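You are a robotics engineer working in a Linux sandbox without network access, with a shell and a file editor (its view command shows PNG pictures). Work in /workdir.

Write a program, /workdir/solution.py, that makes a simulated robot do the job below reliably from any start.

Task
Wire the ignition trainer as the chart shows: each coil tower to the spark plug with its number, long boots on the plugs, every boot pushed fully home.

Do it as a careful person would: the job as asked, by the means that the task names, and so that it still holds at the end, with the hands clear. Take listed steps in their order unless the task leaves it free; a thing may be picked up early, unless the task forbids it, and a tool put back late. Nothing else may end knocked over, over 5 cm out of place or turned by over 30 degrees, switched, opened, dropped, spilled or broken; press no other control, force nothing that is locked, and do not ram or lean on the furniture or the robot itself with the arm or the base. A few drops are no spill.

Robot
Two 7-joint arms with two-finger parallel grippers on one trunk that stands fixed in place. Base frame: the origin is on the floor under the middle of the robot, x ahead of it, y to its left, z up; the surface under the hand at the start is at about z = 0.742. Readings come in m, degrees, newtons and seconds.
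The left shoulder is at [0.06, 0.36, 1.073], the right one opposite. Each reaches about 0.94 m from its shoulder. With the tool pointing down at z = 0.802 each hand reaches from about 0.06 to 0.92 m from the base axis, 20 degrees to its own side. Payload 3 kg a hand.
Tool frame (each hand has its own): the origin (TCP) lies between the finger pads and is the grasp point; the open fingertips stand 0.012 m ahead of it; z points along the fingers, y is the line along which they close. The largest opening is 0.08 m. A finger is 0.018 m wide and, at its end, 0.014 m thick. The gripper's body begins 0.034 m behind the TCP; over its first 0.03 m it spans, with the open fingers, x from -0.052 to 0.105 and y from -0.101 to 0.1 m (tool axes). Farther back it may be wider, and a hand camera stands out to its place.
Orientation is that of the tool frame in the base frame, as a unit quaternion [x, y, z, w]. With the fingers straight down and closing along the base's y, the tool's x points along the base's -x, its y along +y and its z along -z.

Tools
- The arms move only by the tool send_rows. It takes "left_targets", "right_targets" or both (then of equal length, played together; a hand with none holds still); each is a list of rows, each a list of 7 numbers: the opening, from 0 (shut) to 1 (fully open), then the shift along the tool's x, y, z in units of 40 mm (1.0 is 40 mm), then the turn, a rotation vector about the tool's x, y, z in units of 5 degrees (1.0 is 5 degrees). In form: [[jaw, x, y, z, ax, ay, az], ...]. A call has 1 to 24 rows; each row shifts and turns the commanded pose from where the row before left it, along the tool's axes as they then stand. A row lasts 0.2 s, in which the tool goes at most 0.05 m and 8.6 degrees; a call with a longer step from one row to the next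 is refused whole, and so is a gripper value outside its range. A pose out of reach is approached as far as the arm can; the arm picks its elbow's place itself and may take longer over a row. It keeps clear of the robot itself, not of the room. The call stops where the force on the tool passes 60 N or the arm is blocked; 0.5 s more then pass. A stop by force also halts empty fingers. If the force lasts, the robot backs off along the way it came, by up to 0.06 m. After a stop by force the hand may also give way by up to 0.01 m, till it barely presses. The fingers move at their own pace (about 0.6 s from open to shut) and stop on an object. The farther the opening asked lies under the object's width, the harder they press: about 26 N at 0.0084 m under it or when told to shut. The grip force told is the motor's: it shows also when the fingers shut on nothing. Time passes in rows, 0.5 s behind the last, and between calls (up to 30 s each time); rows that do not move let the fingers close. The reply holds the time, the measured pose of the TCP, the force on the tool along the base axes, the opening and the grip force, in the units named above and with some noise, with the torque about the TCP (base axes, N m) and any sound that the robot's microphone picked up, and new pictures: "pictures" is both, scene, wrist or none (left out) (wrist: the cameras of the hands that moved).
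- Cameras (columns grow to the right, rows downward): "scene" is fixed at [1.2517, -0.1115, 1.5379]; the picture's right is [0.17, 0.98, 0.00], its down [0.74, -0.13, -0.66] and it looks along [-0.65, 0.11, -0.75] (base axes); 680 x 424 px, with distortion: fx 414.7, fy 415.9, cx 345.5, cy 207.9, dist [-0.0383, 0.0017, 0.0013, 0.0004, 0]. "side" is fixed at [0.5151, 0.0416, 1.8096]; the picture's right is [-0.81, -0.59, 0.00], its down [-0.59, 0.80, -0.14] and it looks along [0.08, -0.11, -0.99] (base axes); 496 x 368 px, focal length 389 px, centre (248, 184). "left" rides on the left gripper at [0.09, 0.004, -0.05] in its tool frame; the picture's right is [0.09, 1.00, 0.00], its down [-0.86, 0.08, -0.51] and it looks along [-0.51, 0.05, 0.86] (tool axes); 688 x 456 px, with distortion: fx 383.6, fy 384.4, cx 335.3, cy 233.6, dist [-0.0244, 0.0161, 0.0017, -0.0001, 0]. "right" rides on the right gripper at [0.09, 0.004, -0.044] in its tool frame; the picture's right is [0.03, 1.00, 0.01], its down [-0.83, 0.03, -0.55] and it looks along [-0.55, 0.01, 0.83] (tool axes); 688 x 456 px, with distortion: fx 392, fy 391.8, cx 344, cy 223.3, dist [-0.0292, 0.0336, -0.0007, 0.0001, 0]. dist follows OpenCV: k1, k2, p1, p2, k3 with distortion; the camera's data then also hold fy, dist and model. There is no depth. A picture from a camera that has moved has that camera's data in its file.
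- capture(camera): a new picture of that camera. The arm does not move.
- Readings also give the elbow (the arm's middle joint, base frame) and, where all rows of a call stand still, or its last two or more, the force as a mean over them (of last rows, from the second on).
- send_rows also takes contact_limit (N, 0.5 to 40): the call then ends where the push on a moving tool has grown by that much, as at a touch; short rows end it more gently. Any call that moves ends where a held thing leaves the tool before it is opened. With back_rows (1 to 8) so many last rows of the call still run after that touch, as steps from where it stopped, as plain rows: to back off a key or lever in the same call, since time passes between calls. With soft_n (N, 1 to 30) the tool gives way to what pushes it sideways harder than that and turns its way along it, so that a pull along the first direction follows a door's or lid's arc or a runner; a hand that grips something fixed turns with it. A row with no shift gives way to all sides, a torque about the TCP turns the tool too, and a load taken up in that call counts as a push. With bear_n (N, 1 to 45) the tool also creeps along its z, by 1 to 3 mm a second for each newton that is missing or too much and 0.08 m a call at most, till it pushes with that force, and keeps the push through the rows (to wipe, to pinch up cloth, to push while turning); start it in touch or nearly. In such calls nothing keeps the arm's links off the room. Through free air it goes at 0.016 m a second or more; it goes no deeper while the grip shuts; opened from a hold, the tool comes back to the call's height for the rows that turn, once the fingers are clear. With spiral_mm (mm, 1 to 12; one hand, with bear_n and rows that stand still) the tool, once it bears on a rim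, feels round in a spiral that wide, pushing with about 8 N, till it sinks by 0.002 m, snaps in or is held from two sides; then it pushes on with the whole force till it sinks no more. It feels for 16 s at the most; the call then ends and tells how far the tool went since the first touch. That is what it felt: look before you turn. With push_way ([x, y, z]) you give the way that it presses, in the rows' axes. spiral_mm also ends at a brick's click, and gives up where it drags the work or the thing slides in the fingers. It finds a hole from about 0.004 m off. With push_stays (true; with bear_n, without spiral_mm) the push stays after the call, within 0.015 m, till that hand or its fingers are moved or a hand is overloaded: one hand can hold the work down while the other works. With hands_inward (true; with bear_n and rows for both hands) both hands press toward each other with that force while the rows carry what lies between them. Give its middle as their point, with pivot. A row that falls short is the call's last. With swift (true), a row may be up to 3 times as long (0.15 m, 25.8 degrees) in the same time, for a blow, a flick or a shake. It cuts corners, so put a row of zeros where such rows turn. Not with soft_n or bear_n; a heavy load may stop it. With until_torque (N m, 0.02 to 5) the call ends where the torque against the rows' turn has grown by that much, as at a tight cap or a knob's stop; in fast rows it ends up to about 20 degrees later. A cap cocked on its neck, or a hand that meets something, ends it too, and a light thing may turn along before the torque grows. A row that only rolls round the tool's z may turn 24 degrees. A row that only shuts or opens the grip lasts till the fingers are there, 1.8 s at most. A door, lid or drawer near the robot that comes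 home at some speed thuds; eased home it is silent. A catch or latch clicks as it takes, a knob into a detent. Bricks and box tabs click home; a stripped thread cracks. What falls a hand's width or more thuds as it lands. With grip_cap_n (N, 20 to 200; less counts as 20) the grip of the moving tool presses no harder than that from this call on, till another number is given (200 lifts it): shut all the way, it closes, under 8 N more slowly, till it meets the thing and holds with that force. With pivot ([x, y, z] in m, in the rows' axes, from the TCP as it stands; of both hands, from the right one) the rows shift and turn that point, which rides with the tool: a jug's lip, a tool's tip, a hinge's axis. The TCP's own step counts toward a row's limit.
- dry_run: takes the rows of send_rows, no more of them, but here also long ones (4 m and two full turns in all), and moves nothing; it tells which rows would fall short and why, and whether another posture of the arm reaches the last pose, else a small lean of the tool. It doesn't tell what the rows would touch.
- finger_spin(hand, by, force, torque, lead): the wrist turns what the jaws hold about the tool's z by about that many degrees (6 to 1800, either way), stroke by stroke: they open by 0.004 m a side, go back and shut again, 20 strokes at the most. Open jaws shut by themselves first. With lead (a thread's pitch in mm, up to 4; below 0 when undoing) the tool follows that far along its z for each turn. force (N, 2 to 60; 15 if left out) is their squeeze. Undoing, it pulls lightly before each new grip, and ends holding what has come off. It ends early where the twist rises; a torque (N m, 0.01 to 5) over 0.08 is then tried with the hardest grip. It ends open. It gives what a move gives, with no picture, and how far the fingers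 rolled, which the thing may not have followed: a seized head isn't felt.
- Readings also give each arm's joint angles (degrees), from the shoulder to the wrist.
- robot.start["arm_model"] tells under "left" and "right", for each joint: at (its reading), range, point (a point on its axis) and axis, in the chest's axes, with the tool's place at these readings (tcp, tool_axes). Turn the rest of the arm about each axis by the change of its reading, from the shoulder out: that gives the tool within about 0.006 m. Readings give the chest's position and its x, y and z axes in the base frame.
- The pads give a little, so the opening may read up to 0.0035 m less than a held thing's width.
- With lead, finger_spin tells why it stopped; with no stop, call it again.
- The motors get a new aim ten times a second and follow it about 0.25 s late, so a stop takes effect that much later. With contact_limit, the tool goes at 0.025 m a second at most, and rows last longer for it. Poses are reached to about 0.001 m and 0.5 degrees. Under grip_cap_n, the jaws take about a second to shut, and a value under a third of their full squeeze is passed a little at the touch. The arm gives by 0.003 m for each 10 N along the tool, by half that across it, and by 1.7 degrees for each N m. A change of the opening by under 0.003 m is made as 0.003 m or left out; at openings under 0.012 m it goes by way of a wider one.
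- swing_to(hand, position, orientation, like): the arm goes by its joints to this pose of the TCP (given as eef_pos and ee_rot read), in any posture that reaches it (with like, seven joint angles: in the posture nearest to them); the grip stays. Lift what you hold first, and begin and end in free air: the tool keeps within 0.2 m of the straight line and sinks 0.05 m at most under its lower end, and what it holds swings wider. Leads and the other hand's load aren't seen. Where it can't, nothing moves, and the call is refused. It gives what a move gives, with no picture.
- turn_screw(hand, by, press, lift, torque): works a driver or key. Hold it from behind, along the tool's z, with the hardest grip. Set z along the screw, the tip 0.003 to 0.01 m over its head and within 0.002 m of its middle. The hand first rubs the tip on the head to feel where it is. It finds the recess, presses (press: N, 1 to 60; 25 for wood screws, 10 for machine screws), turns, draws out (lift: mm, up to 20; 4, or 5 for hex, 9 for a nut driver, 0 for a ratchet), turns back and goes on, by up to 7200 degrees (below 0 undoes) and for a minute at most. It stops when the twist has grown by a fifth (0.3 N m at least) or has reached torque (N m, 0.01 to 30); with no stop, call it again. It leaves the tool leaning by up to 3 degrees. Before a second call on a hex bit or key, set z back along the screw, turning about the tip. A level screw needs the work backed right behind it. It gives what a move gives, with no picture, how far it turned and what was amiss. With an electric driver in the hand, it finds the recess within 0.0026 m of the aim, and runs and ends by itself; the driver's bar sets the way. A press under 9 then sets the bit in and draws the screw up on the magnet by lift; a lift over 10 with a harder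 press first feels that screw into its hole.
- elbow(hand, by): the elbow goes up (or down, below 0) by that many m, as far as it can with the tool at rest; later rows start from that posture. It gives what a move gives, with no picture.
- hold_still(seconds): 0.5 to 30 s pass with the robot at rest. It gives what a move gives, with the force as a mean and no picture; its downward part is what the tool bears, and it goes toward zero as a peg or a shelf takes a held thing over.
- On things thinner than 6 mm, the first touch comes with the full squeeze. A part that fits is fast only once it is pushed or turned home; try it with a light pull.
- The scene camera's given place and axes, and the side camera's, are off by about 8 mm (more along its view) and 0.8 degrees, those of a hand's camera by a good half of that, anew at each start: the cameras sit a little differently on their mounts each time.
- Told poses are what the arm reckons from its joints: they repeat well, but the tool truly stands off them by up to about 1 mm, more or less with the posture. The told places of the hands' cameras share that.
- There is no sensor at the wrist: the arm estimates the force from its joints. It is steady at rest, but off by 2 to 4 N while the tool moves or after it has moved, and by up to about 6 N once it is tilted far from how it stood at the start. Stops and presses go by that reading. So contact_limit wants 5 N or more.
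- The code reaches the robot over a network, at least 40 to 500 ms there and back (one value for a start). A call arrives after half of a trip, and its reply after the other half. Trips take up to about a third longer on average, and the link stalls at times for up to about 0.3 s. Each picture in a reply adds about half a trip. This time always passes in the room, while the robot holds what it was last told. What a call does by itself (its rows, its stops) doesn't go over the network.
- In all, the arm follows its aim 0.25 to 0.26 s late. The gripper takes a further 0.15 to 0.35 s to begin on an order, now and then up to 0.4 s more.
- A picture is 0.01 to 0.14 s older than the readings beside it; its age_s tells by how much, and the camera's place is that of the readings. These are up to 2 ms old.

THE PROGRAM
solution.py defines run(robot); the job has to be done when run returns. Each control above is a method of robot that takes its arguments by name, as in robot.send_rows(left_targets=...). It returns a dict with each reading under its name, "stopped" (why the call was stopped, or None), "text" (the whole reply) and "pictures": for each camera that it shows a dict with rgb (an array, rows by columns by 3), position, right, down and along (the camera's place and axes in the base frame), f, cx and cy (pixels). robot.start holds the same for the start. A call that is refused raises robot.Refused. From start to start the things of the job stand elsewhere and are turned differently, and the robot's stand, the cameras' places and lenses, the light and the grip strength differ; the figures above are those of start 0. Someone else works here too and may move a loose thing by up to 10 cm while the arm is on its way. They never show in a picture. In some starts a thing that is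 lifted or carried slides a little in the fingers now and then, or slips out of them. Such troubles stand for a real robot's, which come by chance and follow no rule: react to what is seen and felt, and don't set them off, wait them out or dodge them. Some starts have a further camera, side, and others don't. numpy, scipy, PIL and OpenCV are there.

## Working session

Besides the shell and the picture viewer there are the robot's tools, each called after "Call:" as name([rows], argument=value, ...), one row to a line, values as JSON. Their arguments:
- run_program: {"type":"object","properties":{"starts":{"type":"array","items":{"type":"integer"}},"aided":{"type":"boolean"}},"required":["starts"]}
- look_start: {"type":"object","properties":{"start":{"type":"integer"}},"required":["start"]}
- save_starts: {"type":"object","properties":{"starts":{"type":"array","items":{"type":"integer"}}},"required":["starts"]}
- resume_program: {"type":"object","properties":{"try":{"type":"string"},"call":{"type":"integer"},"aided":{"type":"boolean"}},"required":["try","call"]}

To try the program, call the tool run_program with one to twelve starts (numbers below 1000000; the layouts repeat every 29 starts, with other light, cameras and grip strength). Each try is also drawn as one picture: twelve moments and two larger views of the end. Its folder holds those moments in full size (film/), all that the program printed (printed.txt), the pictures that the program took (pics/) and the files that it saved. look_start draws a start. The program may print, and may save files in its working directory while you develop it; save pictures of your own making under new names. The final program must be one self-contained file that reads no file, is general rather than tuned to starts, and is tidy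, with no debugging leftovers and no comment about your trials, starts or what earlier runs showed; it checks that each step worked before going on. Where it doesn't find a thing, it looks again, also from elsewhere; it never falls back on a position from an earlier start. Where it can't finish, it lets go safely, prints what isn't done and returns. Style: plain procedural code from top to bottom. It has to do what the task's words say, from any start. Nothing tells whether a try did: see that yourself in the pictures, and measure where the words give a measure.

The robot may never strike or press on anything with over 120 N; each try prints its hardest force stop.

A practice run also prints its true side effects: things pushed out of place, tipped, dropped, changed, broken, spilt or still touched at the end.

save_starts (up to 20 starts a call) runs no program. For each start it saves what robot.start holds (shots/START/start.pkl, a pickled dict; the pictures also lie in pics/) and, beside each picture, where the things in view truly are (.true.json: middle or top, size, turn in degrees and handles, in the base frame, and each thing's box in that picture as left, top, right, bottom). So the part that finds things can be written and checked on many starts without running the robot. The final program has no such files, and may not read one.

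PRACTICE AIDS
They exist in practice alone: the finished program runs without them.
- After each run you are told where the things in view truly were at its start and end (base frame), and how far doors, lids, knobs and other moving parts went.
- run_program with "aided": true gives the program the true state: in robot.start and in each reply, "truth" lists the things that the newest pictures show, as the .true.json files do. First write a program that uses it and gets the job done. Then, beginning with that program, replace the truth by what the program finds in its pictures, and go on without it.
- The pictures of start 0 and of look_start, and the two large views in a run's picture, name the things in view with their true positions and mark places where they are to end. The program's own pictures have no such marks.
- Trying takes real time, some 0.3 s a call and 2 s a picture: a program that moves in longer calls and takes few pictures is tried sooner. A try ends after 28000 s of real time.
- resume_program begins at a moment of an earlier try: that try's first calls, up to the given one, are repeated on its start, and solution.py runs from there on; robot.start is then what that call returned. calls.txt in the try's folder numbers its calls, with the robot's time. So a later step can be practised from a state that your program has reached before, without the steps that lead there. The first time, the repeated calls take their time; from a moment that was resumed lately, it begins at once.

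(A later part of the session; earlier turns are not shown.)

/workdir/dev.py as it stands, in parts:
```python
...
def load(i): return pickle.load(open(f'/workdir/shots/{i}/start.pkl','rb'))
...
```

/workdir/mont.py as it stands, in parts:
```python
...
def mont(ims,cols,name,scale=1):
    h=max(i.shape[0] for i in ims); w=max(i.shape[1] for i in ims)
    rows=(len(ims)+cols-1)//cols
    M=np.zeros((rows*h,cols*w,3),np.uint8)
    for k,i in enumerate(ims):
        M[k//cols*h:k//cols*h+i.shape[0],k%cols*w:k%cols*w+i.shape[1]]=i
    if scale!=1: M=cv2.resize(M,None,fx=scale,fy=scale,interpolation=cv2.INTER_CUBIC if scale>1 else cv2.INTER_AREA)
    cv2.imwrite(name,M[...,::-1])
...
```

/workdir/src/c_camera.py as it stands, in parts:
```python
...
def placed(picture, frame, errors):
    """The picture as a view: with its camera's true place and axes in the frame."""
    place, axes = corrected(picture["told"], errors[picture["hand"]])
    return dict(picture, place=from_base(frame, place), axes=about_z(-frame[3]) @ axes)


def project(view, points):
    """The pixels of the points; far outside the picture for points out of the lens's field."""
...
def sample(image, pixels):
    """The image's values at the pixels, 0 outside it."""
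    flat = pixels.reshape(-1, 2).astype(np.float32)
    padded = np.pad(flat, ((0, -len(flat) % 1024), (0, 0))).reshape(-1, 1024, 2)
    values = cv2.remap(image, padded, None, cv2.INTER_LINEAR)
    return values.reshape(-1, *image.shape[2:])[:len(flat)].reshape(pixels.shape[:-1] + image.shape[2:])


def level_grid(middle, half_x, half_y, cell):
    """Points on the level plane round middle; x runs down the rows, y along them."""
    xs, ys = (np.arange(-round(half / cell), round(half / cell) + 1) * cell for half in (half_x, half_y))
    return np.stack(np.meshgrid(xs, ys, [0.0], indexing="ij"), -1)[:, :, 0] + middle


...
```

```bash
cd /workdir; cat src/c_camera.py src/d_trainer.py src/t_collect.py; cat dev.py mont.py
```

```text
# ---------------------------------------------------------------- the hand cameras

def take_picture(job, hand):
    """A picture with its lens, its told place, and that place as seen from the tool."""
    shot = job["robot"].capture(camera=hand)["pictures"][hand]
    place = np.array(shot["position"], float)
    axes = np.array([shot["right"], shot["down"], shot["along"]], float).T
    tool = Rotation.from_quat(job["reply"][hand + "_ee_rot"]).as_matrix()
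    picture = {"hand": hand, "rgb": np.asarray(shot["rgb"], np.float32), "told": (place, axes),
               "mount": ((place - job["reply"][hand + "_eef_pos"]) @ tool, tool.T @ axes),
               "focal": np.array([shot["f"], shot.get("fy", shot["f"])]),
               "centre": np.array([shot["cx"], shot["cy"]]), "dist": np.array(shot.get("dist", [0.0] * 5)),
               "gap": job["reply"][hand + "_finger_gap"]}
    keep(job, picture)  #DBG
    return picture


def corrected(camera, error):
    """A camera's place and axes, shifted and turned by the error of its mount."""
    place, axes = camera
    return place + axes @ error[:3], axes @ Rotation.from_rotvec(error[3:], degrees=True).as_matrix()


def placed(picture, frame, errors):
    """The picture as a view: with its camera's true place and axes in the frame."""
    place, axes = corrected(picture["told"], errors[picture["hand"]])
    return dict(picture, place=from_base(frame, place), axes=about_z(-frame[3]) @ axes)


def project(view, points):
    """The pixels of the points; far outside the picture for points out of the lens's field."""
    local = (points - view["place"]) @ view["axes"]
    depth = np.maximum(local[..., 2], 1e-6)
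    x, y = np.clip(local[..., 0] / depth, -1.3, 1.3), np.clip(local[..., 1] / depth, -1.0, 1.0)
    k1, k2, p1, p2 = view["dist"][:4]
    r2 = x * x + y * y
    gain = 1 + r2 * (k1 + k2 * r2) + 2 * (p1 * y + p2 * x)
    return np.stack([x * gain + p2 * r2, y * gain + p1 * r2], -1) * view["focal"] + view["centre"]


def sample(image, pixels):
    """The image's values at the pixels, 0 outside it."""
    flat = pixels.reshape(-1, 2).astype(np.float32)
    padded = np.pad(flat, ((0, -len(flat) % 1024), (0, 0))).reshape(-1, 1024, 2)
    values = cv2.remap(image, padded, None, cv2.INTER_LINEAR)
    return values.reshape(-1, *image.shape[2:])[:len(flat)].reshape(pixels.shape[:-1] + image.shape[2:])


def level_grid(middle, half_x, half_y, cell):
    """Points on the level plane round middle; x runs down the rows, y along them."""
    xs, ys = (np.arange(-round(half / cell), round(half / cell) + 1) * cell for half in (half_x, half_y))
    return np.stack(np.meshgrid(xs, ys, [0.0], indexing="ij"), -1)[:, :, 0] + middle


def aimed(job, hand, point, distance, yaw, pitch):
    """The pose at which the hand's camera looks at the point, drawn in if it is out of reach."""
    place, axes = job["mount"][hand]
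    pose = np.array([0, 0, 0, yaw, pitch, 0], float)
    pose[:3] = point - tool_axes(pose) @ (place + distance * axes[:, 2])
    inward = unit((from_base(job["frame"], job["shoulder"][hand]) - pose[:3])[:2])
    for _ in range(40):
        reach = stretch(job, hand, pose)
        pose[:2] += 0.01 * inward * (int(reach > 0.68) - int(reach < 0.27))
    return pose


# ---------------------------------------------------------------- finding the trainer

def square_edges(view, grid, cell, band):
    """How much brighter it is inside than outside each of the four sides of a label at each grid point."""
    light = np.sqrt(sample(view["rgb"].mean(2), project(view, grid)))
    half = round(LABEL_SIDE / 2 / cell)
    sides = []
    for axis in (0, 1):
        slope = ndimage.gaussian_filter1d(light, band / cell, axis, order=1) * band / cell
        slope = ndimage.uniform_filter1d(slope, 2 * half - 1, 1 - axis)
        sides += [np.roll(slope, half, axis), -np.roll(slope, -half, axis)]
    return np.array(sides)


def find_coil(view, middle, half_x, half_y, yaws):
    """The row of six tower labels in a view, as a frame [x, y, z, yaw] within the view's, or None."""
    best, found, cell = 0.35, None, 0.002
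    for yaw, z in itertools.product(yaws, np.arange(-0.03, 0.031, 0.01)):
        turn = about_z(yaw)
        grid = level_grid([0, 0, z + LABELS[6, 2]], half_x, half_y, cell) @ turn.T + middle
        squares = cv2.GaussianBlur(np.maximum(square_edges(view, grid, cell, 0.002).min(0), 0), (0, 0), 0.7)
        row = np.array([np.roll(squares, -round(y / cell), 1) for y in POST_Y[TOWERS]])
        score = np.prod(row, 0) ** (1 / 6)
        if score.max() > best:
            best = score.max()
            found = np.r_[grid.reshape(-1, 3)[score.argmax()] - turn @ (LABELS[6] * [1, 0, 1]), yaw]
    log(None, 'coil', round(best, 2), found)  #DBG
    return found


def label_pixels(view, posts, within):
    """The pixel of the middle of each of these posts' labels that shows near its expected place."""
    pixels, cell = {}, 0.00025
    for post in posts:
        grid = level_grid(LABELS[post], within + 0.016, within + 0.016, cell)
        margin = round(0.016 / cell)
        sides = square_edges(view, grid, cell, 0.0007)[:, margin:-margin, margin:-margin]
        score = np.prod(np.maximum(sides, 0), 0) ** 0.25
        i, j = np.unravel_index(score.argmax(), score.shape)
        if score.max() > 0.12 and 0 < min(i, j) and max(i, j) < len(score) - 1:
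            pixels[post] = project(view, grid[i + margin, j + margin])
    return pixels


def fit_to_labels(job, pictures, marks):
    """Fit the trainer's frame and the errors of both camera mounts; gives the median miss in pixels."""
    def misses(x):
        errors = {"left": x[4:10], "right": x[10:]}
        found = [project(placed(picture, x[:4], errors), LABELS[list(mark)]) - list(mark.values())
                 for picture, mark in zip(pictures, marks) if mark]
        return np.r_[np.concatenate(found).ravel(), x[4:] * np.tile([30, 30, 30, 0.7, 0.7, 0.7], 2)]

    start = np.r_[job["frame"], job["errors"]["left"], job["errors"]["right"]]
    fit = least_squares(misses, start, loss="soft_l1", f_scale=0.5, x_scale="jac")
    job["frame"], job["errors"] = fit.x[:4], {"left": fit.x[4:10], "right": fit.x[10:]}
    log(job, 'fit', [len(m) for m in marks], np.percentile(np.abs(fit.fun), [50, 90, 99]), fit.x)  #DBG
    return np.median(np.abs(fit.fun))


def calibrate(job, pictures):
    """Refine the trainer's frame and the camera mounts: first by the tower labels, then by all."""
    marks = []
    for picture in pictures:
        coil = find_coil(placed(picture, job["frame"], job["errors"]), [0.05, 0, 0], 0.07, 0.17, [-2, 0, 2])
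        marks.append({})
        if coil is not None:
            frame = job["frame"] + np.r_[about_z(job["frame"][3]) @ coil[:3], coil[3]]
            marks[-1] = label_pixels(placed(picture, frame, job["errors"]), TOWERS, 0.005)
    if any(sum(len(m) > 3 for p, m in zip(pictures, marks) if p["hand"] == hand) < 3 for hand in SIDES):
        return False
    miss = fit_to_labels(job, pictures, marks)
    for within in (0.004, 0.002):
        marks = [label_pixels(placed(p, job["frame"], job["errors"]), range(12), within) for p in pictures]
        miss = fit_to_labels(job, pictures, marks)
    for hand in SIDES:
        places, axes = zip(*(picture["mount"] for picture in pictures if picture["hand"] == hand))
        told = np.mean(places, 0), Rotation.from_matrix(axes).mean().as_matrix()
        job["mount"][hand] = corrected(told, job["errors"][hand])
    return miss < 0.8


def find_trainer(job):
    """Look out for the trainer from several places, and calibrate on it from all round."""
    for x, y, yaw, pitch in [(0.42, 0, 0, 0), (0.45, 0, 0, 15), (0.42, 0.15, 15, 5), (0.42, -0.15, -15, 5),
                             (0.42, 0, 0, -20)]:
        job["frame"] = np.array([0, 0, ROUGH_TABLE_Z, 0])
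        job["errors"] = {hand: np.zeros(6) for hand in SIDES}
        move_both(job, {hand: [x, y + 0.15 * side, 0.38, yaw - 10 * side, pitch, 0] for hand, side in SIDES.items()})
        pictures = [take_picture(job, hand) for hand in SIDES]
        job["mount"] = {picture["hand"]: picture["mount"] for picture in pictures}
        job["focal"] = {picture["hand"]: picture["focal"][0] for picture in pictures}
        views = (placed(picture, job["frame"], job["errors"]) for picture in pictures)
        coils = (find_coil(view, [0.7, y, 0], 0.35, 0.45, range(-45, 46, 3)) for view in views)
        coil = next((coil for coil in coils if coil is not None), None)
        if coil is None:
            continue
        job["frame"] = job["frame"] + coil
        for hand, side in SIDES.items():
            move_both(job, {each: park_pose(job, each) for each in SIDES if each != hand})
            for turn, lean in [(-50, 0), (0, 22), (45, 0), (0, -22)]:
                distance = job["focal"][hand] / 1500
                move(job, hand, aimed(job, hand, [0.02, 0.07 * side, 0.078], distance, turn * side, lean))
                pictures.append(take_picture(job, hand))
        if calibrate(job, pictures):
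            return [placed(picture, job["frame"], job["errors"]) for picture in pictures]
    return None


def park_pose(job, hand):
    """High over the hand's own end of the table, out of the other's way."""
    return aimed(job, hand, [-0.16, 0.37 * SIDES[hand], 0], job["focal"][hand] / 900, 0, -25)


def run(robot):
    start = robot.start
    job = {"robot": robot, "reply": start, "jaw": {h: 1.0 for h in SIDES},
           "shoulder": {h: np.array(start["chest position"]) + start["arm_model"][h]["point"][0] for h in SIDES}}
    try:
        views = find_trainer(job)
        event(job, 'calib', ids=[v['id'] for v in views])
        move_both(job, {h: aimed(job, h, [-0.16, 0.14 * s, 0], job["focal"][h] / 900, 0, -8) for h, s in SIDES.items()})
        P = [take_picture(job, h) for h in SIDES]
        move_both(job, {h: park_pose(job, h) for h in SIDES})
        P += [take_picture(job, h) for h in SIDES]
        event(job, 'survey', ids=[v['id'] for v in P])
        print(job['reply']['left_joint angles'], job['reply']['right_joint angles'])
        if abs(start['left_eef_pos'][0] - .6715) < .002:
            for b in [(.26,-.3),(.3,-.3),(.33,-.3),(.36,-.3),(.26,-.2),(.3,-.2),(.3,-.5),(.8,-.2),(.82,-.2),(.84,-.2)]:
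                for yaw in (0, 90, 170):
                    p = np.r_[from_base(job['frame'], [*b, 0])[:2], .0145, yaw, 0, 0]
                    print(b, yaw, round(stretch(job, 'right', p), 3), round(wrist_turn(job, 'right', p)[0]), end=' '); can_follow(job, 'right', raised(p, .1), p)
    finally:
        dump()
import pickle,json,glob,numpy as np,cv2
from scipy.spatial.transform import Rotation as Rot
from mont import mont
np.set_printoptions(precision=4,suppress=True,linewidth=160)
def load(i): return pickle.load(open(f'/workdir/shots/{i}/start.pkl','rb'))
def KD(p): return np.array([[p['f'],0,p['cx']],[0,p.get('fy',p['f']),p['cy']],[0,0,1.]]),np.array(p.get('dist',np.zeros(5)),float)
def axes(p): return np.array([p['right'],p['down'],p['along']],float).T
def proj(p,X):
    X=np.asarray(X,float); c=(X-p['position'])@axes(p); K,d=KD(p)
    x=c[...,0]/c[...,2]; y=c[...,1]/c[...,2]; r=x*x+y*y; g=1+d[0]*r+d[1]*r*r
    return np.stack([K[0,0]*(x*g+2*d[2]*x*y+d[3]*(r+2*x*x))+K[0,2],K[1,1]*(y*g+d[2]*(r+2*y*y)+2*d[3]*x*y)+K[1,2]],-1)
def ray(p,uv):
    K,d=KD(p); n=cv2.undistortPoints(np.array(uv,float).reshape(-1,1,2),K,d).reshape(-1,2)
    r=np.c_[n,np.ones(len(n))]@axes(p).T
    return r/np.linalg.norm(r,axis=1)[:,None]
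def tri(obs):
    A=np.zeros((3,3));b=np.zeros(3)
    for p,uv in obs:
        r=ray(p,uv)[0]; M=np.eye(3)-np.outer(r,r); A+=M; b+=M@p['position']
    return np.linalg.solve(A,b)
def ortho(p,z,x0,x1,y0,y1,res):
    xs=np.arange(x1,x0,-res); ys=np.arange(y1,y0,-res)
    X,Y=np.meshgrid(xs,ys,indexing='ij'); uv=proj(p,np.stack([X,Y,X*0+z],-1)).astype(np.float32)
    return cv2.remap(p['rgb'],uv[...,0],uv[...,1],cv2.INTER_LINEAR)
import pickle,sys,numpy as np,cv2
def mont(ims,cols,name,scale=1):
    h=max(i.shape[0] for i in ims); w=max(i.shape[1] for i in ims)
    rows=(len(ims)+cols-1)//cols
    M=np.zeros((rows*h,cols*w,3),np.uint8)
    for k,i in enumerate(ims):
        M[k//cols*h:k//cols*h+i.shape[0],k%cols*w:k%cols*w+i.shape[1]]=i
    if scale!=1: M=cv2.resize(M,None,fx=scale,fy=scale,interpolation=cv2.INTER_CUBIC if scale>1 else cv2.INTER_AREA)
    cv2.imwrite(name,M[...,::-1])
if __name__=='__main__':
    S=[pickle.load(open(f'shots/{i}/start.pkl','rb')) for i in range(20)]
    mont([s['pictures']['scene']['rgb'] for s in S[:9]],3,'v/a.png')
    mont([s['pictures']['scene']['rgb'] for s in S[9:18]],3,'v/b.png')
    mont([s['pictures']['side']['rgb'] for s in S[:12]],4,'v/c.png')
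    for s in S: print(s['left_eef_pos'],s['right_eef_pos'],s['chest position'],[(k,p['rgb'].shape,p['f']) for k,p in s['pictures'].items()], s['pictures']['scene']['position'])
```

```bash
cd /workdir; cat > off.py <<'EOF'
"""offline helpers"""
import pickle,glob,os,sys,time
import numpy as np
from mont import mont
def build(*names):
    g={}
    for n in names:
        exec(compile(open(f'/workdir/src/{n}.py').read(),f'/workdir/src/{n}.py','exec'),g)
    return g
ALL=['a_head','dbg']+sorted(os.path.basename(f)[:-3] for f in glob.glob('/workdir/src/[b-s]_*.py'))
G=build(*ALL)
globals().update({k:v for k,v in G.items() if not k.startswith('__')})
def load_run(d):
    K,E=pickle.load(open(f'/workdir/runs/{d}/kept.pkl','rb'))
    return K,E
def views_of(K,e,ids=None):
    j=e['job']
    return [placed(dict(K[i],rgb=K[i]['rgb'].astype(np.float32)),j['frame'],j['errors']) for i in (ids if ids is not None else e['ids'])]
RUNS=['007_start17','007_start0']+[f'008_start{i}' for i in (1,2,4,5,6,7,8,19)]
EOF
cat > y1.py <<'EOF'
from off import *
for n,d in enumerate(RUNS[:3]):
    K,E=load_run(d)
    e=[e for e in E if e['kind']=='survey'][0]
    V=views_of(K,e)
    print(d,[ (v['hand'],v['place'].round(3),v['rgb'].shape,v['focal']) for v in V])
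    mont([v['rgb'].astype(np.uint8) for v in [V[0],V[1],V[2],V[3]]],2,f'v/s{n}.png')
EOF
python y1.py; ls runs/007_start17
```

```text
007_start17 [('left', array([-0.337,  0.13 ,  0.354]), (456, 688, 3), array([356.1, 356.1])), ('right', array([-0.354, -0.14 ,  0.359]), (456, 688, 3), array([366.9, 366.3])), ('left', array([-0.228,  0.357,  0.39 ]), (456, 688, 3), array([356.1, 356.1])), ('right', array([-0.241, -0.374,  0.4  ]), (456, 688, 3), array([366.9, 366.3]))]
007_start0 [('left', array([-0.317,  0.118,  0.395]), (456, 688, 3), array([383.6, 384.4])), ('right', array([-0.344, -0.144,  0.394]), (456, 688, 3), array([392. , 391.8])), ('left', array([-0.216,  0.343,  0.424]), (456, 688, 3), array([383.6, 384.4])), ('right', array([-0.223, -0.374,  0.432]), (456, 688, 3), array([392. , 391.8]))]
008_start1 [('left', array([-0.333,  0.16 ,  0.397]), (456, 688, 3), array([388.9, 388.5])), ('right', array([-0.327, -0.132,  0.344]), (456, 688, 3), array([345.4, 344.4])), ('left', array([-0.209,  0.39 ,  0.427]), (456, 688, 3), array([388.9, 388.5])), ('right', array([-0.218, -0.362,  0.378]), (456, 688, 3), array([345.4, 344.4]))]
calls.txt
film
film.png
kept.pkl
pics
printed.txt
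solution.py
```

View /workdir/v/s0.png

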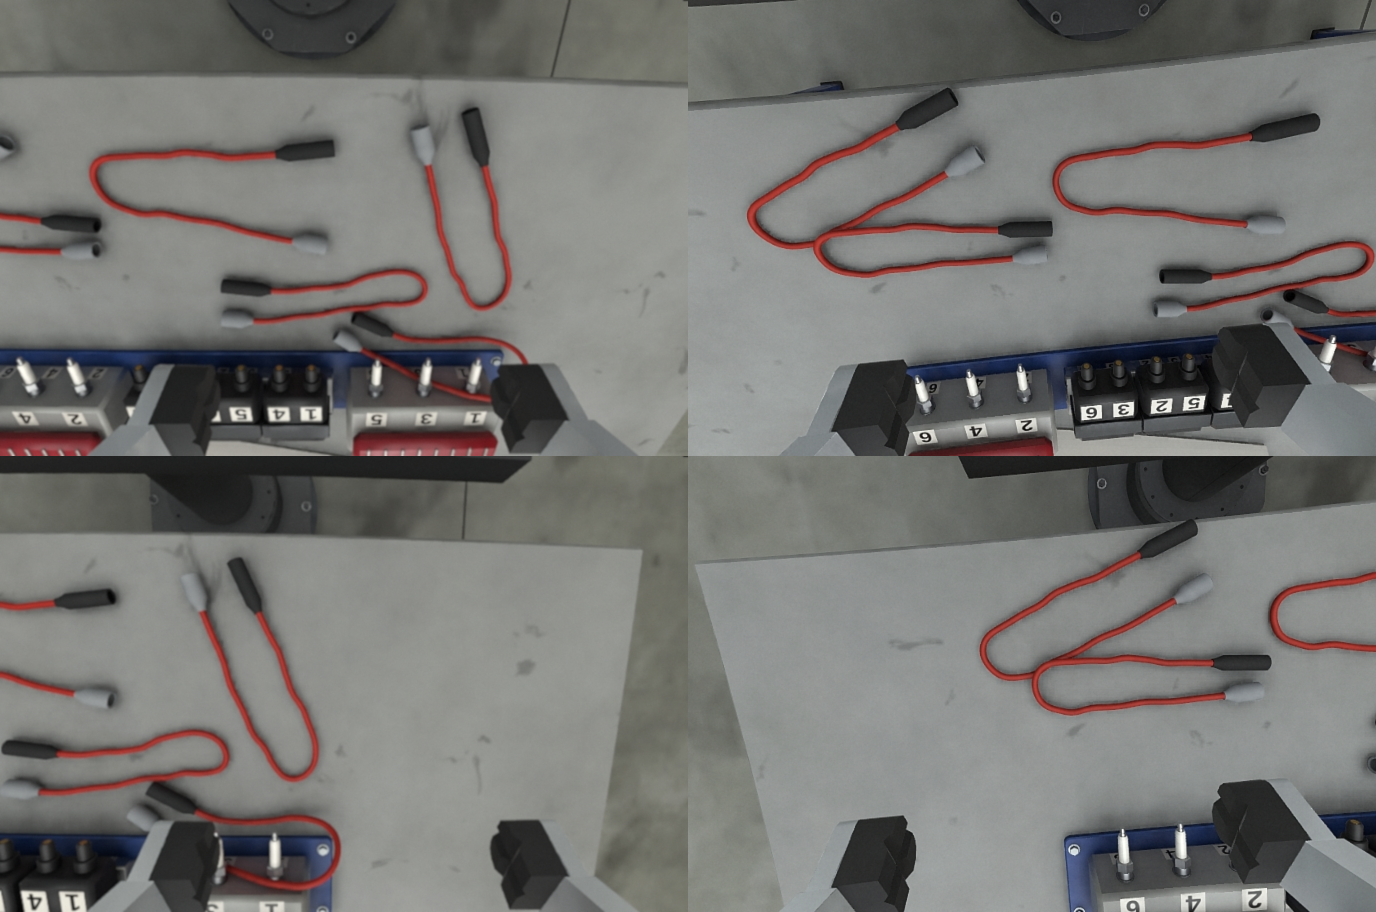

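```bash
cd /workdir; cat > y1.py <<'EOF'
from off import *
ims=[]
for n,d in enumerate(RUNS[1:]):
    K,E=load_run(d)
    e=[e for e in E if e['kind']=='survey'][0]
    V=views_of(K,e)
    ims+=[v['rgb'].astype(np.uint8) for v in [V[1],V[0]]]
mont(ims[:6],2,'v/s0.png');mont(ims[6:12],2,'v/s1.png');mont(ims[12:],2,'v/s2.png')
EOF
python y1.py
```

```text
(no output)
```

View /workdir/v/s0.png

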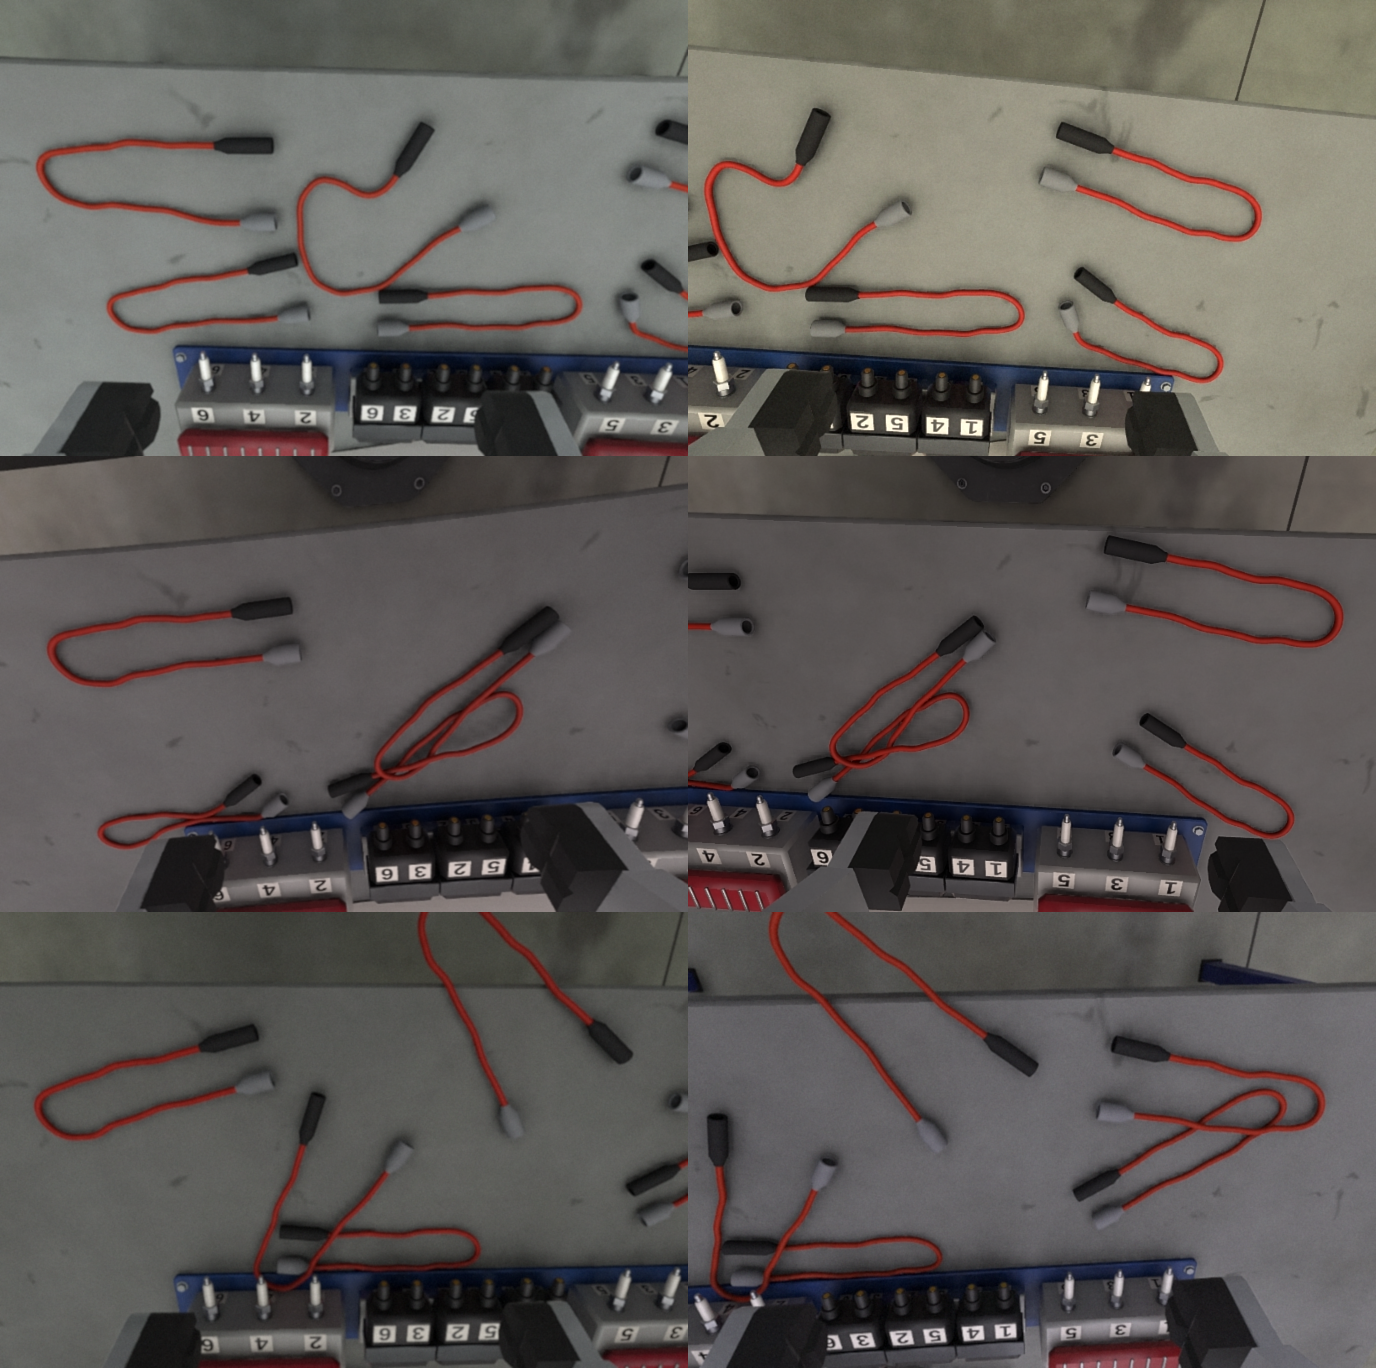

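View /workdir/v/s1.png

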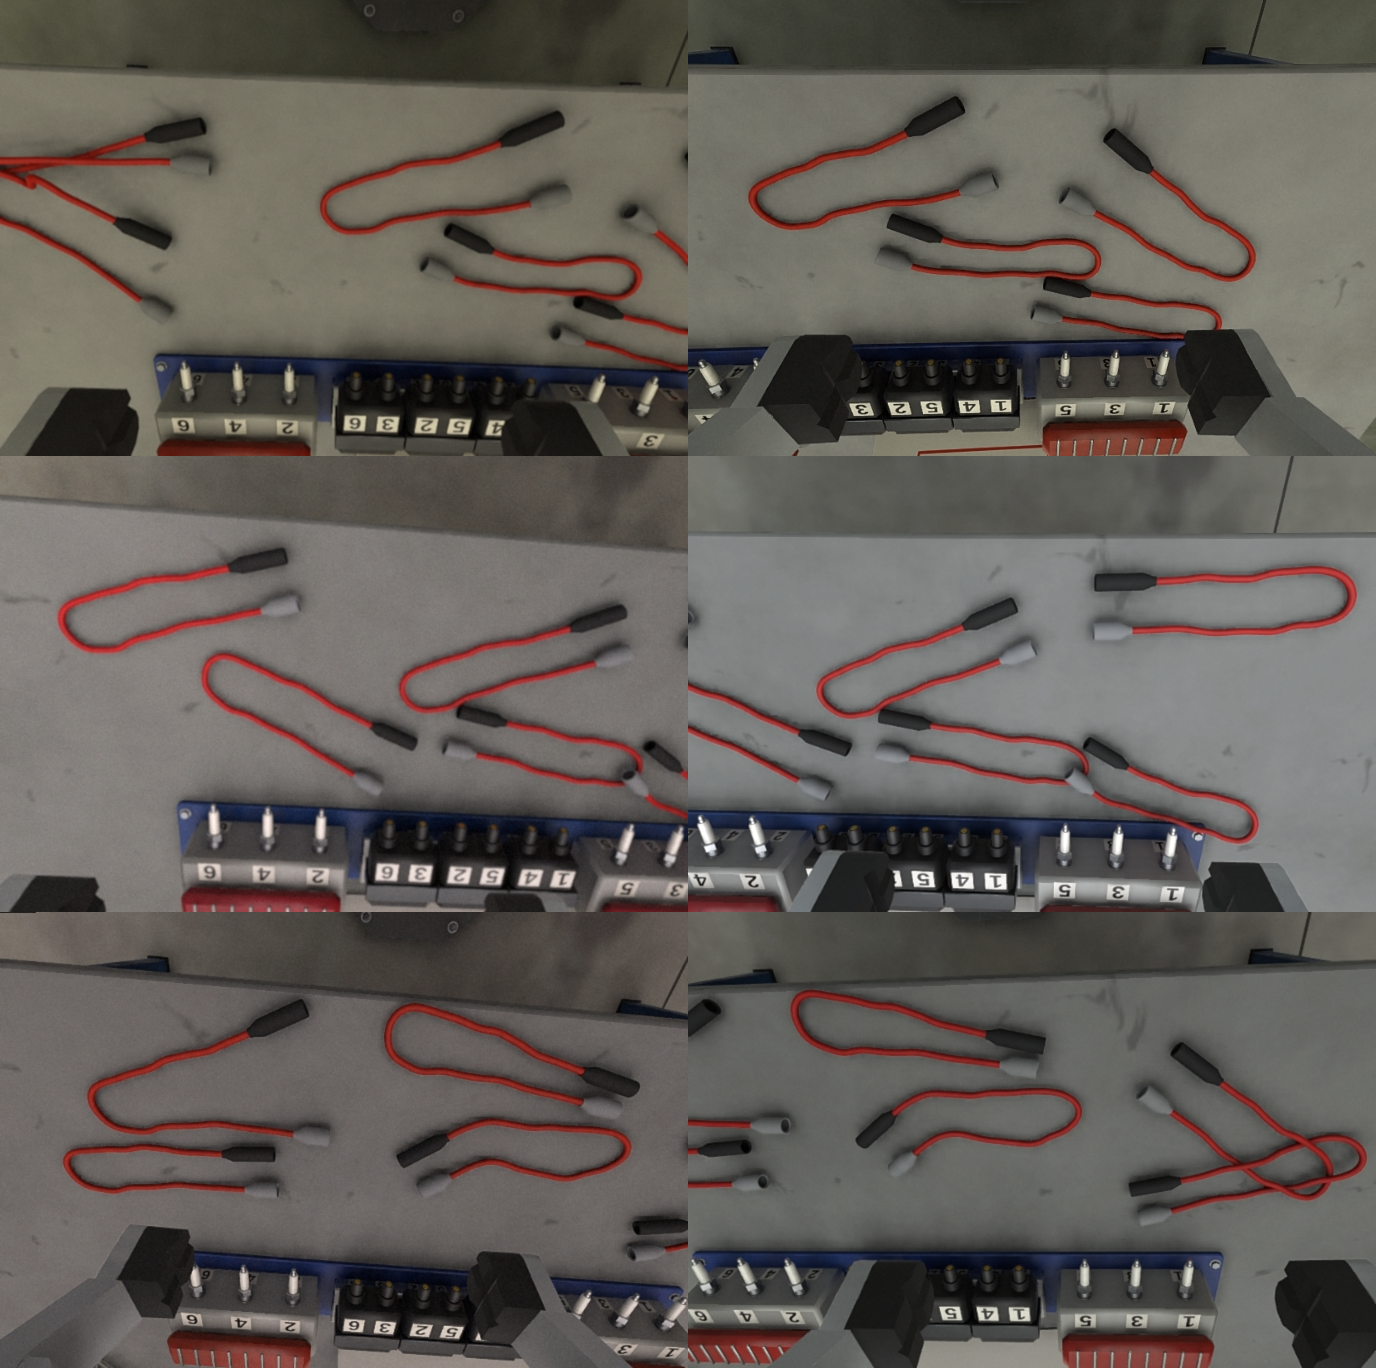

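View /workdir/v/s2.png

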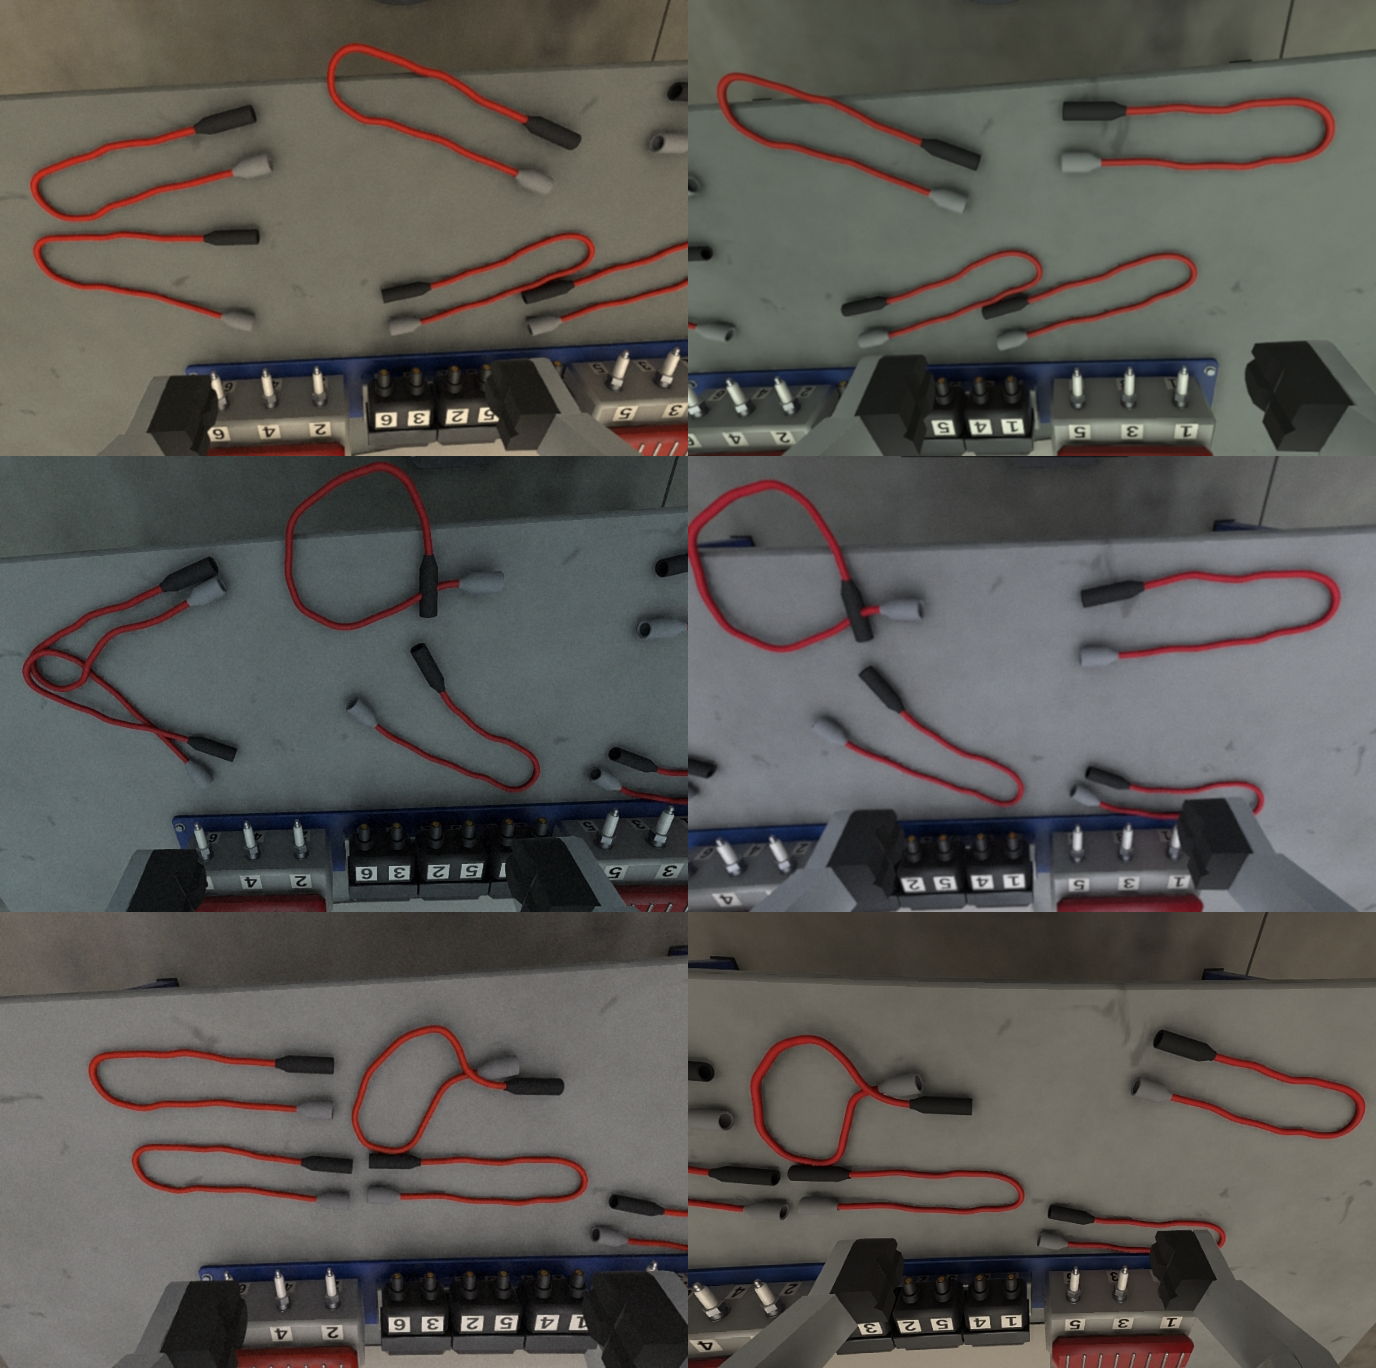

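```bash
cd /workdir; ls runs/005_start4 runs/005_start4/film runs/006_start4/film runs/006_start4/pics runs/005_start4/pics | head -120; cat runs/006_start4/solution.py | tail -60
```

```text
runs/005_start4:
calls.txt
film
film.png
pics
printed.txt
shots.pkl
solution.py

runs/005_start4/film:
00_0s.png
01_2s.png
02_9s.png
03_15s.png
04_21s.png
05_26s.png
06_33s.png
07_38s.png
08_43s.png
09_48s.png
10_53s.png
11_53s.png

runs/005_start4/pics:
000_left.json
000_left.png
000_right.json
000_right.png
000_scene.json
000_scene.png
000_side.json
000_side.png
002_scene.json
002_scene.png
003_side.json
003_side.png
005_left.json
005_left.png
010_left.json
010_left.png
014_left.json
014_left.png
021_left.json
021_left.png
023_scene.json
023_scene.png
024_side.json
024_side.png
026_left.json
026_left.png
031_left.json
031_left.png
033_side.json
033_side.png
035_side.json
035_side.png
038_side.json
038_side.png
040_side.json
040_side.png
042_side.json
042_side.png
045_side.json
045_side.png
047_left.json
047_left.png
053_left.json
053_left.png
055_side.json
055_side.png
056_scene.json
056_scene.png

runs/006_start4/film:
00_0s.png
01_8s.png
02_20s.png
03_37s.png
04_51s.png
05_63s.png
06_74s.png
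07_83s.png
08_95s.png
09_117s.png
10_131s.png
11_142s.png

runs/006_start4/pics:
000_left.json
000_left.png
000_right.json
000_right.png
000_scene.json
000_scene.png
000_side.json
000_side.png
003_scene.json
003_scene.png
004_side.json
004_side.png
006_left.json
006_left.png
011_left.json
011_left.png
043_left.json
043_left.png
046_left.json
046_left.png
062_left.json
062_left.png
069_left.json
069_left.png
074_left.json
074_left.png
076_scene.json
076_scene.png
077_side.json
077_side.png
079_left.json
079_left.png
def st(h,tag=''):
    r=S['r']; p,R=pose(h)
    extra=[l for l in r['text'].split('\n') if not l.startswith(('left','right','chest','time'))]
    print(tag,np.round(RT.T@(p-T0)*1000,1),'F',np.round(RT.T@r[h+'_force'],1),r[h+'_wrist_torque'],r[h+'_finger_gap'],r[h+'_gripper_force'],r['stopped'],r['time'],extra)
def rows(robot,h,rw,tag='',**kw):
    S['r']=robot.send_rows(**{h+'_targets':rw},**kw); st(h,tag)
def boot(robot,k):
    r=robot.capture(camera='scene'); SH.append(r['pictures']['scene']); t=r['truth']; 
    shot(robot,'side')
    c=np.array(t[k]['centre']); cs=np.array(t[k//3*3]['corners']); L=t[k]['size'][2]
    tail=cs[np.argmin(abs(np.linalg.norm(cs-c,axis=1)-L/2))]
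    print(t[k//3*3:k//3*3+3],list(r))
    d=(c-tail)[:2]; return c[:2],d/np.linalg.norm(d),L
def pick(robot,h,k,off):
    c,d,L=boot(robot,k); zt=.7437
    yaw=np.degrees(np.arctan2(d[1],d[0])); R=Rz(yaw)@DOWN; g=c+d*(L/2-off)
    move(robot,h,[*g,zt+.06],R,.45); shot(robot,h)
    move(robot,h,[*g,zt+.0145],R,.45,step=.01,contact_limit=10)
    rows(robot,h,[[0,0,0,0,0,0,0]],'shut')
    move(robot,h,[*g,zt+.06],R,0); shot(robot,h)
def drop(robot,h):
    p,R=pose(h); move(robot,h,[*p[:2],.766],R,0,step=.01,contact_limit=10)
    rows(robot,h,[[.5,0,0,0,0,0,0]],'open')
    move(robot,h,[*p[:2],.9],R,.5);move(robot,h,[.45,.3,1.05],DOWN,.5)
def test(robot,h,long,y):
    off,tip,r,dep=(.03,-.0125,.0085,.03) if long else (.012,0,.0095,.016)
    G=lambda x,dy=0,dz=0: T0+RT@[tip-off+x,y+dy,.0145-r+dz-.0005]
    move(robot,h,G(-.02,0,.04),RT@DOWN,0,step=.025)
    for dy,dz in ([(2,0),(3,0),(-2,0),(-3,0),(0,2),(0,3),(0,-2),(0,-3)] if not long else [(3,0),(-4,0),(0,4),(0,-3)]):
        move(robot,h,G(-.005,dy/1e3,dz/1e3),RT@DOWN,0,step=.02)
        rows(robot,h,[[0,-.011/.04,0,0,0,0,0]],'enter %d %d'%(dy,dz),contact_limit=9)
        rows(robot,h,[[0,.011/.04,0,0,0,0,0]],'out')
    move(robot,h,G(-.003,.003,-.003),RT@DOWN,0,step=.02); shot(robot,h)
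    rows(robot,h,[[0]*7]*4,'spiral',bear_n=30,spiral_mm=6,push_way=[-1,0,0])
    print('KEYS',list(S['r'])); shot(robot,h)
    rows(robot,h,[[0]*7]*3,'still')
    rows(robot,h,[[0]*7]*10,'bear',bear_n=38,push_way=[-1,0,0])
    rows(robot,h,[[0]*7]*3,'still')
    rows(robot,h,[[0,.003/.04,0,0,0,0,0],[0]*7,[0]*7],'tug')
    for k in range(4): rows(robot,h,[[0,.002/.04,0,0,0,0,0],[0]*7,[0]*7],'tug')
    rows(robot,h,[[0]*7]*12,'bear',bear_n=32,push_way=[-1,0,0],soft_n=3)
    rows(robot,h,[[.34,0,0,0,0,0,0]],'open')
    back=(.058 if long else .038)-off+.0105
    rows(robot,h,[[.34,back/.04,0,0,0,0,0]],'back')
    rows(robot,h,[[.115,0,0,0,0,0,0]],'narrow'); shot(robot,h)
    for k in range(5): rows(robot,h,[[.115,-.004/.04,0,0,0,0,0],[.115]+[0]*6,[.115]+[0]*6],'shove')
    shot(robot,h)
    rows(robot,h,[[.115,.02/.04,0,0,0,0,0]],'back')
    rows(robot,h,[[.34,0,0,0,0,0,0]],'open')
    p,R=pose(h); move(robot,h,p+[0,0,.06],R,.34); shot(robot,h)
    move(robot,h,[.45,.2,1.1],DOWN,.5)
def run(robot):
    S['r']=robot.start; h='left'
    move(robot,'right',[.45,-.5,1.05],DOWN)
    print('DRY',robot.dry_run(left_targets=[[1,-1,0,1,0,0,0],[1,-8,0,1,0,0,0]]))
    pick(robot,h,14,.012)
    test(robot,h,False,.019)
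    pick(robot,h,13,.03)
    test(robot,h,True,.18)
    save()
```

```bash
cd /workdir; python -c "
import cv2,glob
from mont import mont
f=['runs/005_start4/pics/%03d_side.png'%i for i in (3,24,33,35,38,40,42,45,55)]+['runs/006_start4/pics/077_side.png']+sorted(glob.glob('runs/004_start4/pics/*side.png'))[-2:]
ims=[cv2.imread(x)[...,::-1] for x in f]
print(ims[0].shape)
mont(ims,3,'v/a.png',1.0)"
```

```text
(368, 496, 3)
```

View /workdir/v/a.png

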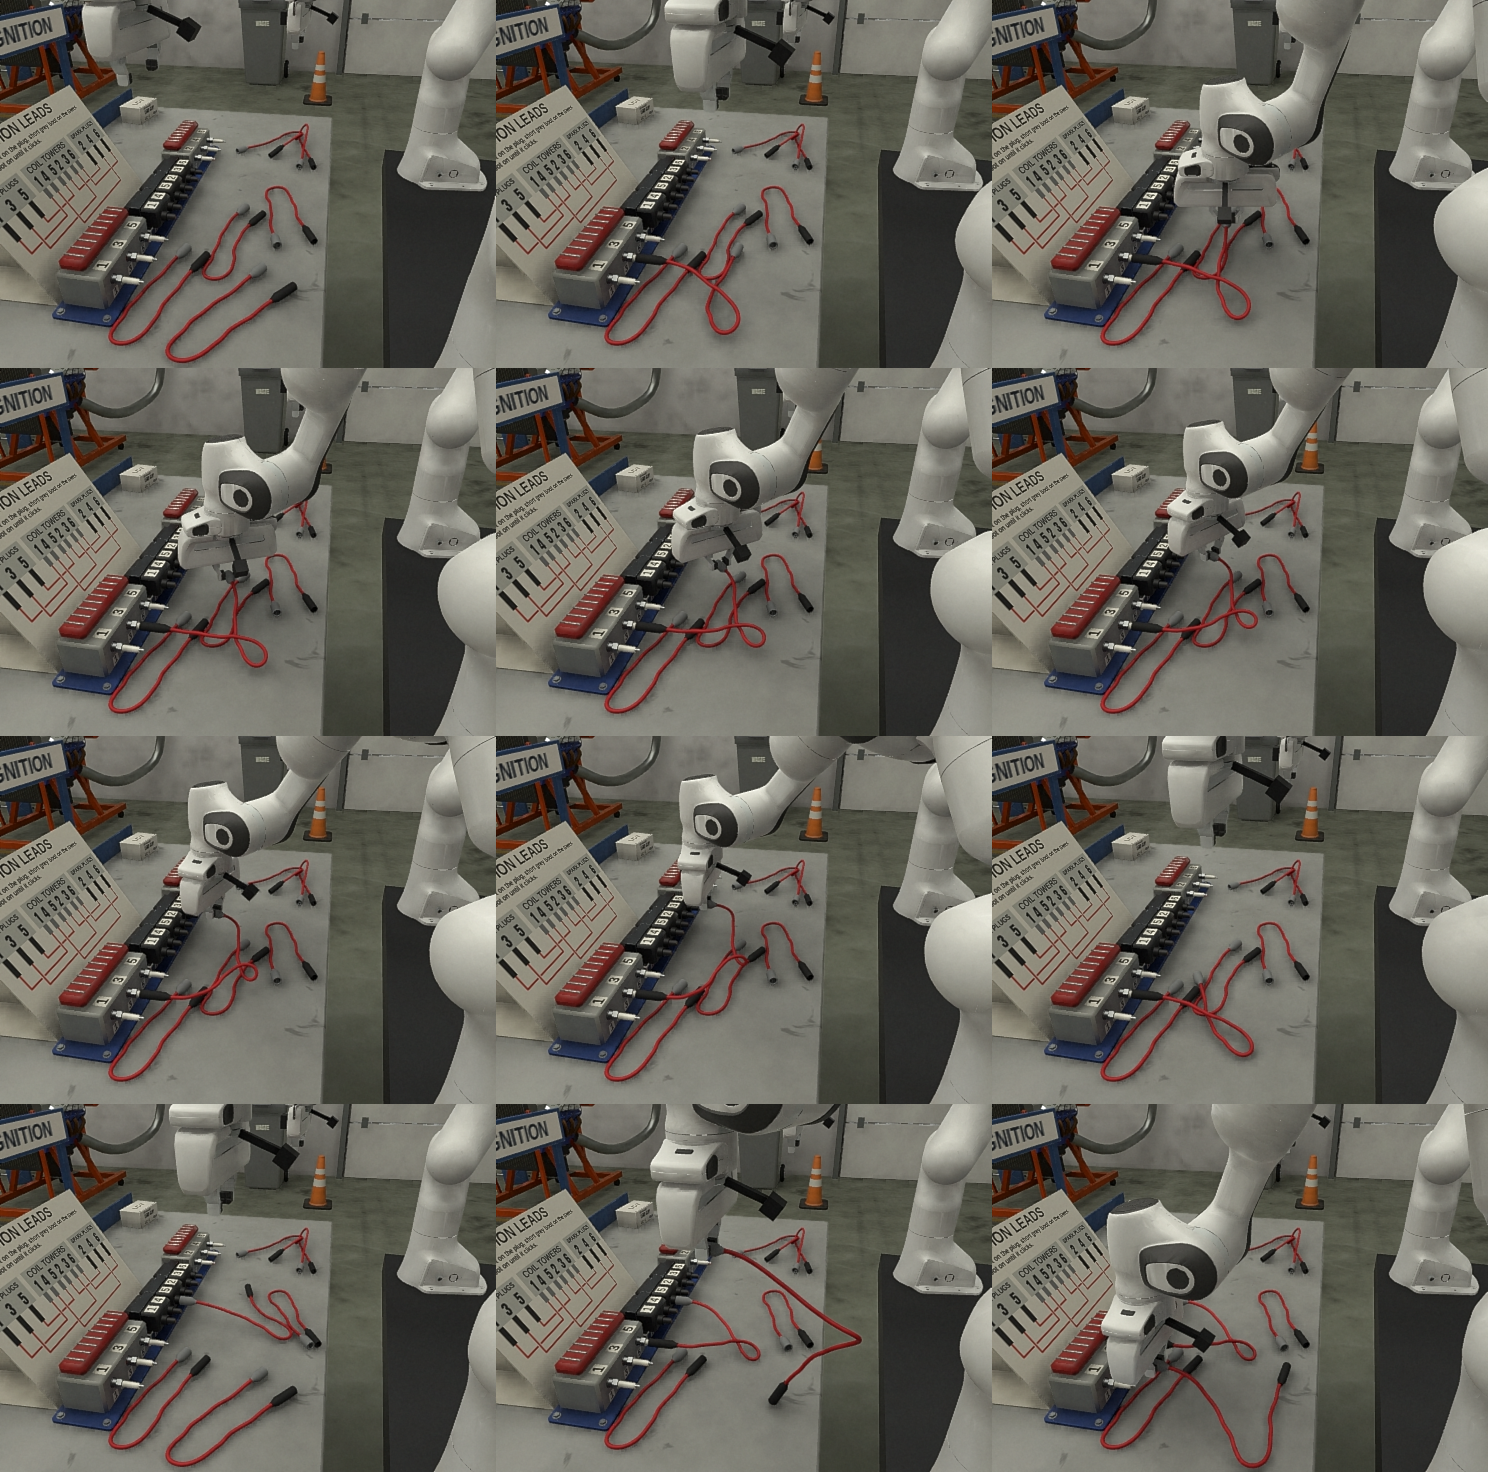

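```bash
cd /workdir; cat > y2.py <<'EOF'
from off import *
ims=[]
for d,c,vi in [('008_start1',(-.11,-.07),1),('008_start8',(-.19,-.37),3),('007_start17',(-.17,-.3),1),('008_start4',(-.22,-.42),3)]:
    K,E=load_run(d)
    e=[e for e in E if e['kind']=='survey'][0]
    v=views_of(K,e)[vi]
    g=level_grid([*c,.004],.11,.14,.0012)
    im=sample(v['rgb'],project(v,g)); w=np.median(im.reshape(-1,3),0); im=im/w
    a=im[...,0]-im[...,1:].mean(2); rho=a/(im.sum(2)+.1)
    print(w,np.percentile(a,99),np.percentile(rho,99))
    def ridge(a,s):
        H=[ndimage.gaussian_filter(a,s,order=o)*s*s for o in ((2,0),(1,1),(0,2))]
        return -(H[0]+H[2])/2+np.hypot((H[0]-H[2])/2,H[1])
    G3=lambda x:np.repeat((np.clip(x,0,1)*255).astype(np.uint8)[...,None],3,2)
    ims+=[np.clip(im*140,0,255).astype(np.uint8),G3(a/1.3),G3(ridge(a,1.7)/.45)]
mont(ims,3,'v/a.png',2)
EOF
python y2.py
```

```text
[92.2578 84.0938 84.6152] 0.8426893 0.43996093
[ 97.5625 107.9326 109.5127] 0.8162993 0.4257682
[138.8311 139.1875 137.5   ] 0.78816515 0.42349282
[115.4375 109.1875  94.9121] 0.9061481 0.5000077
```

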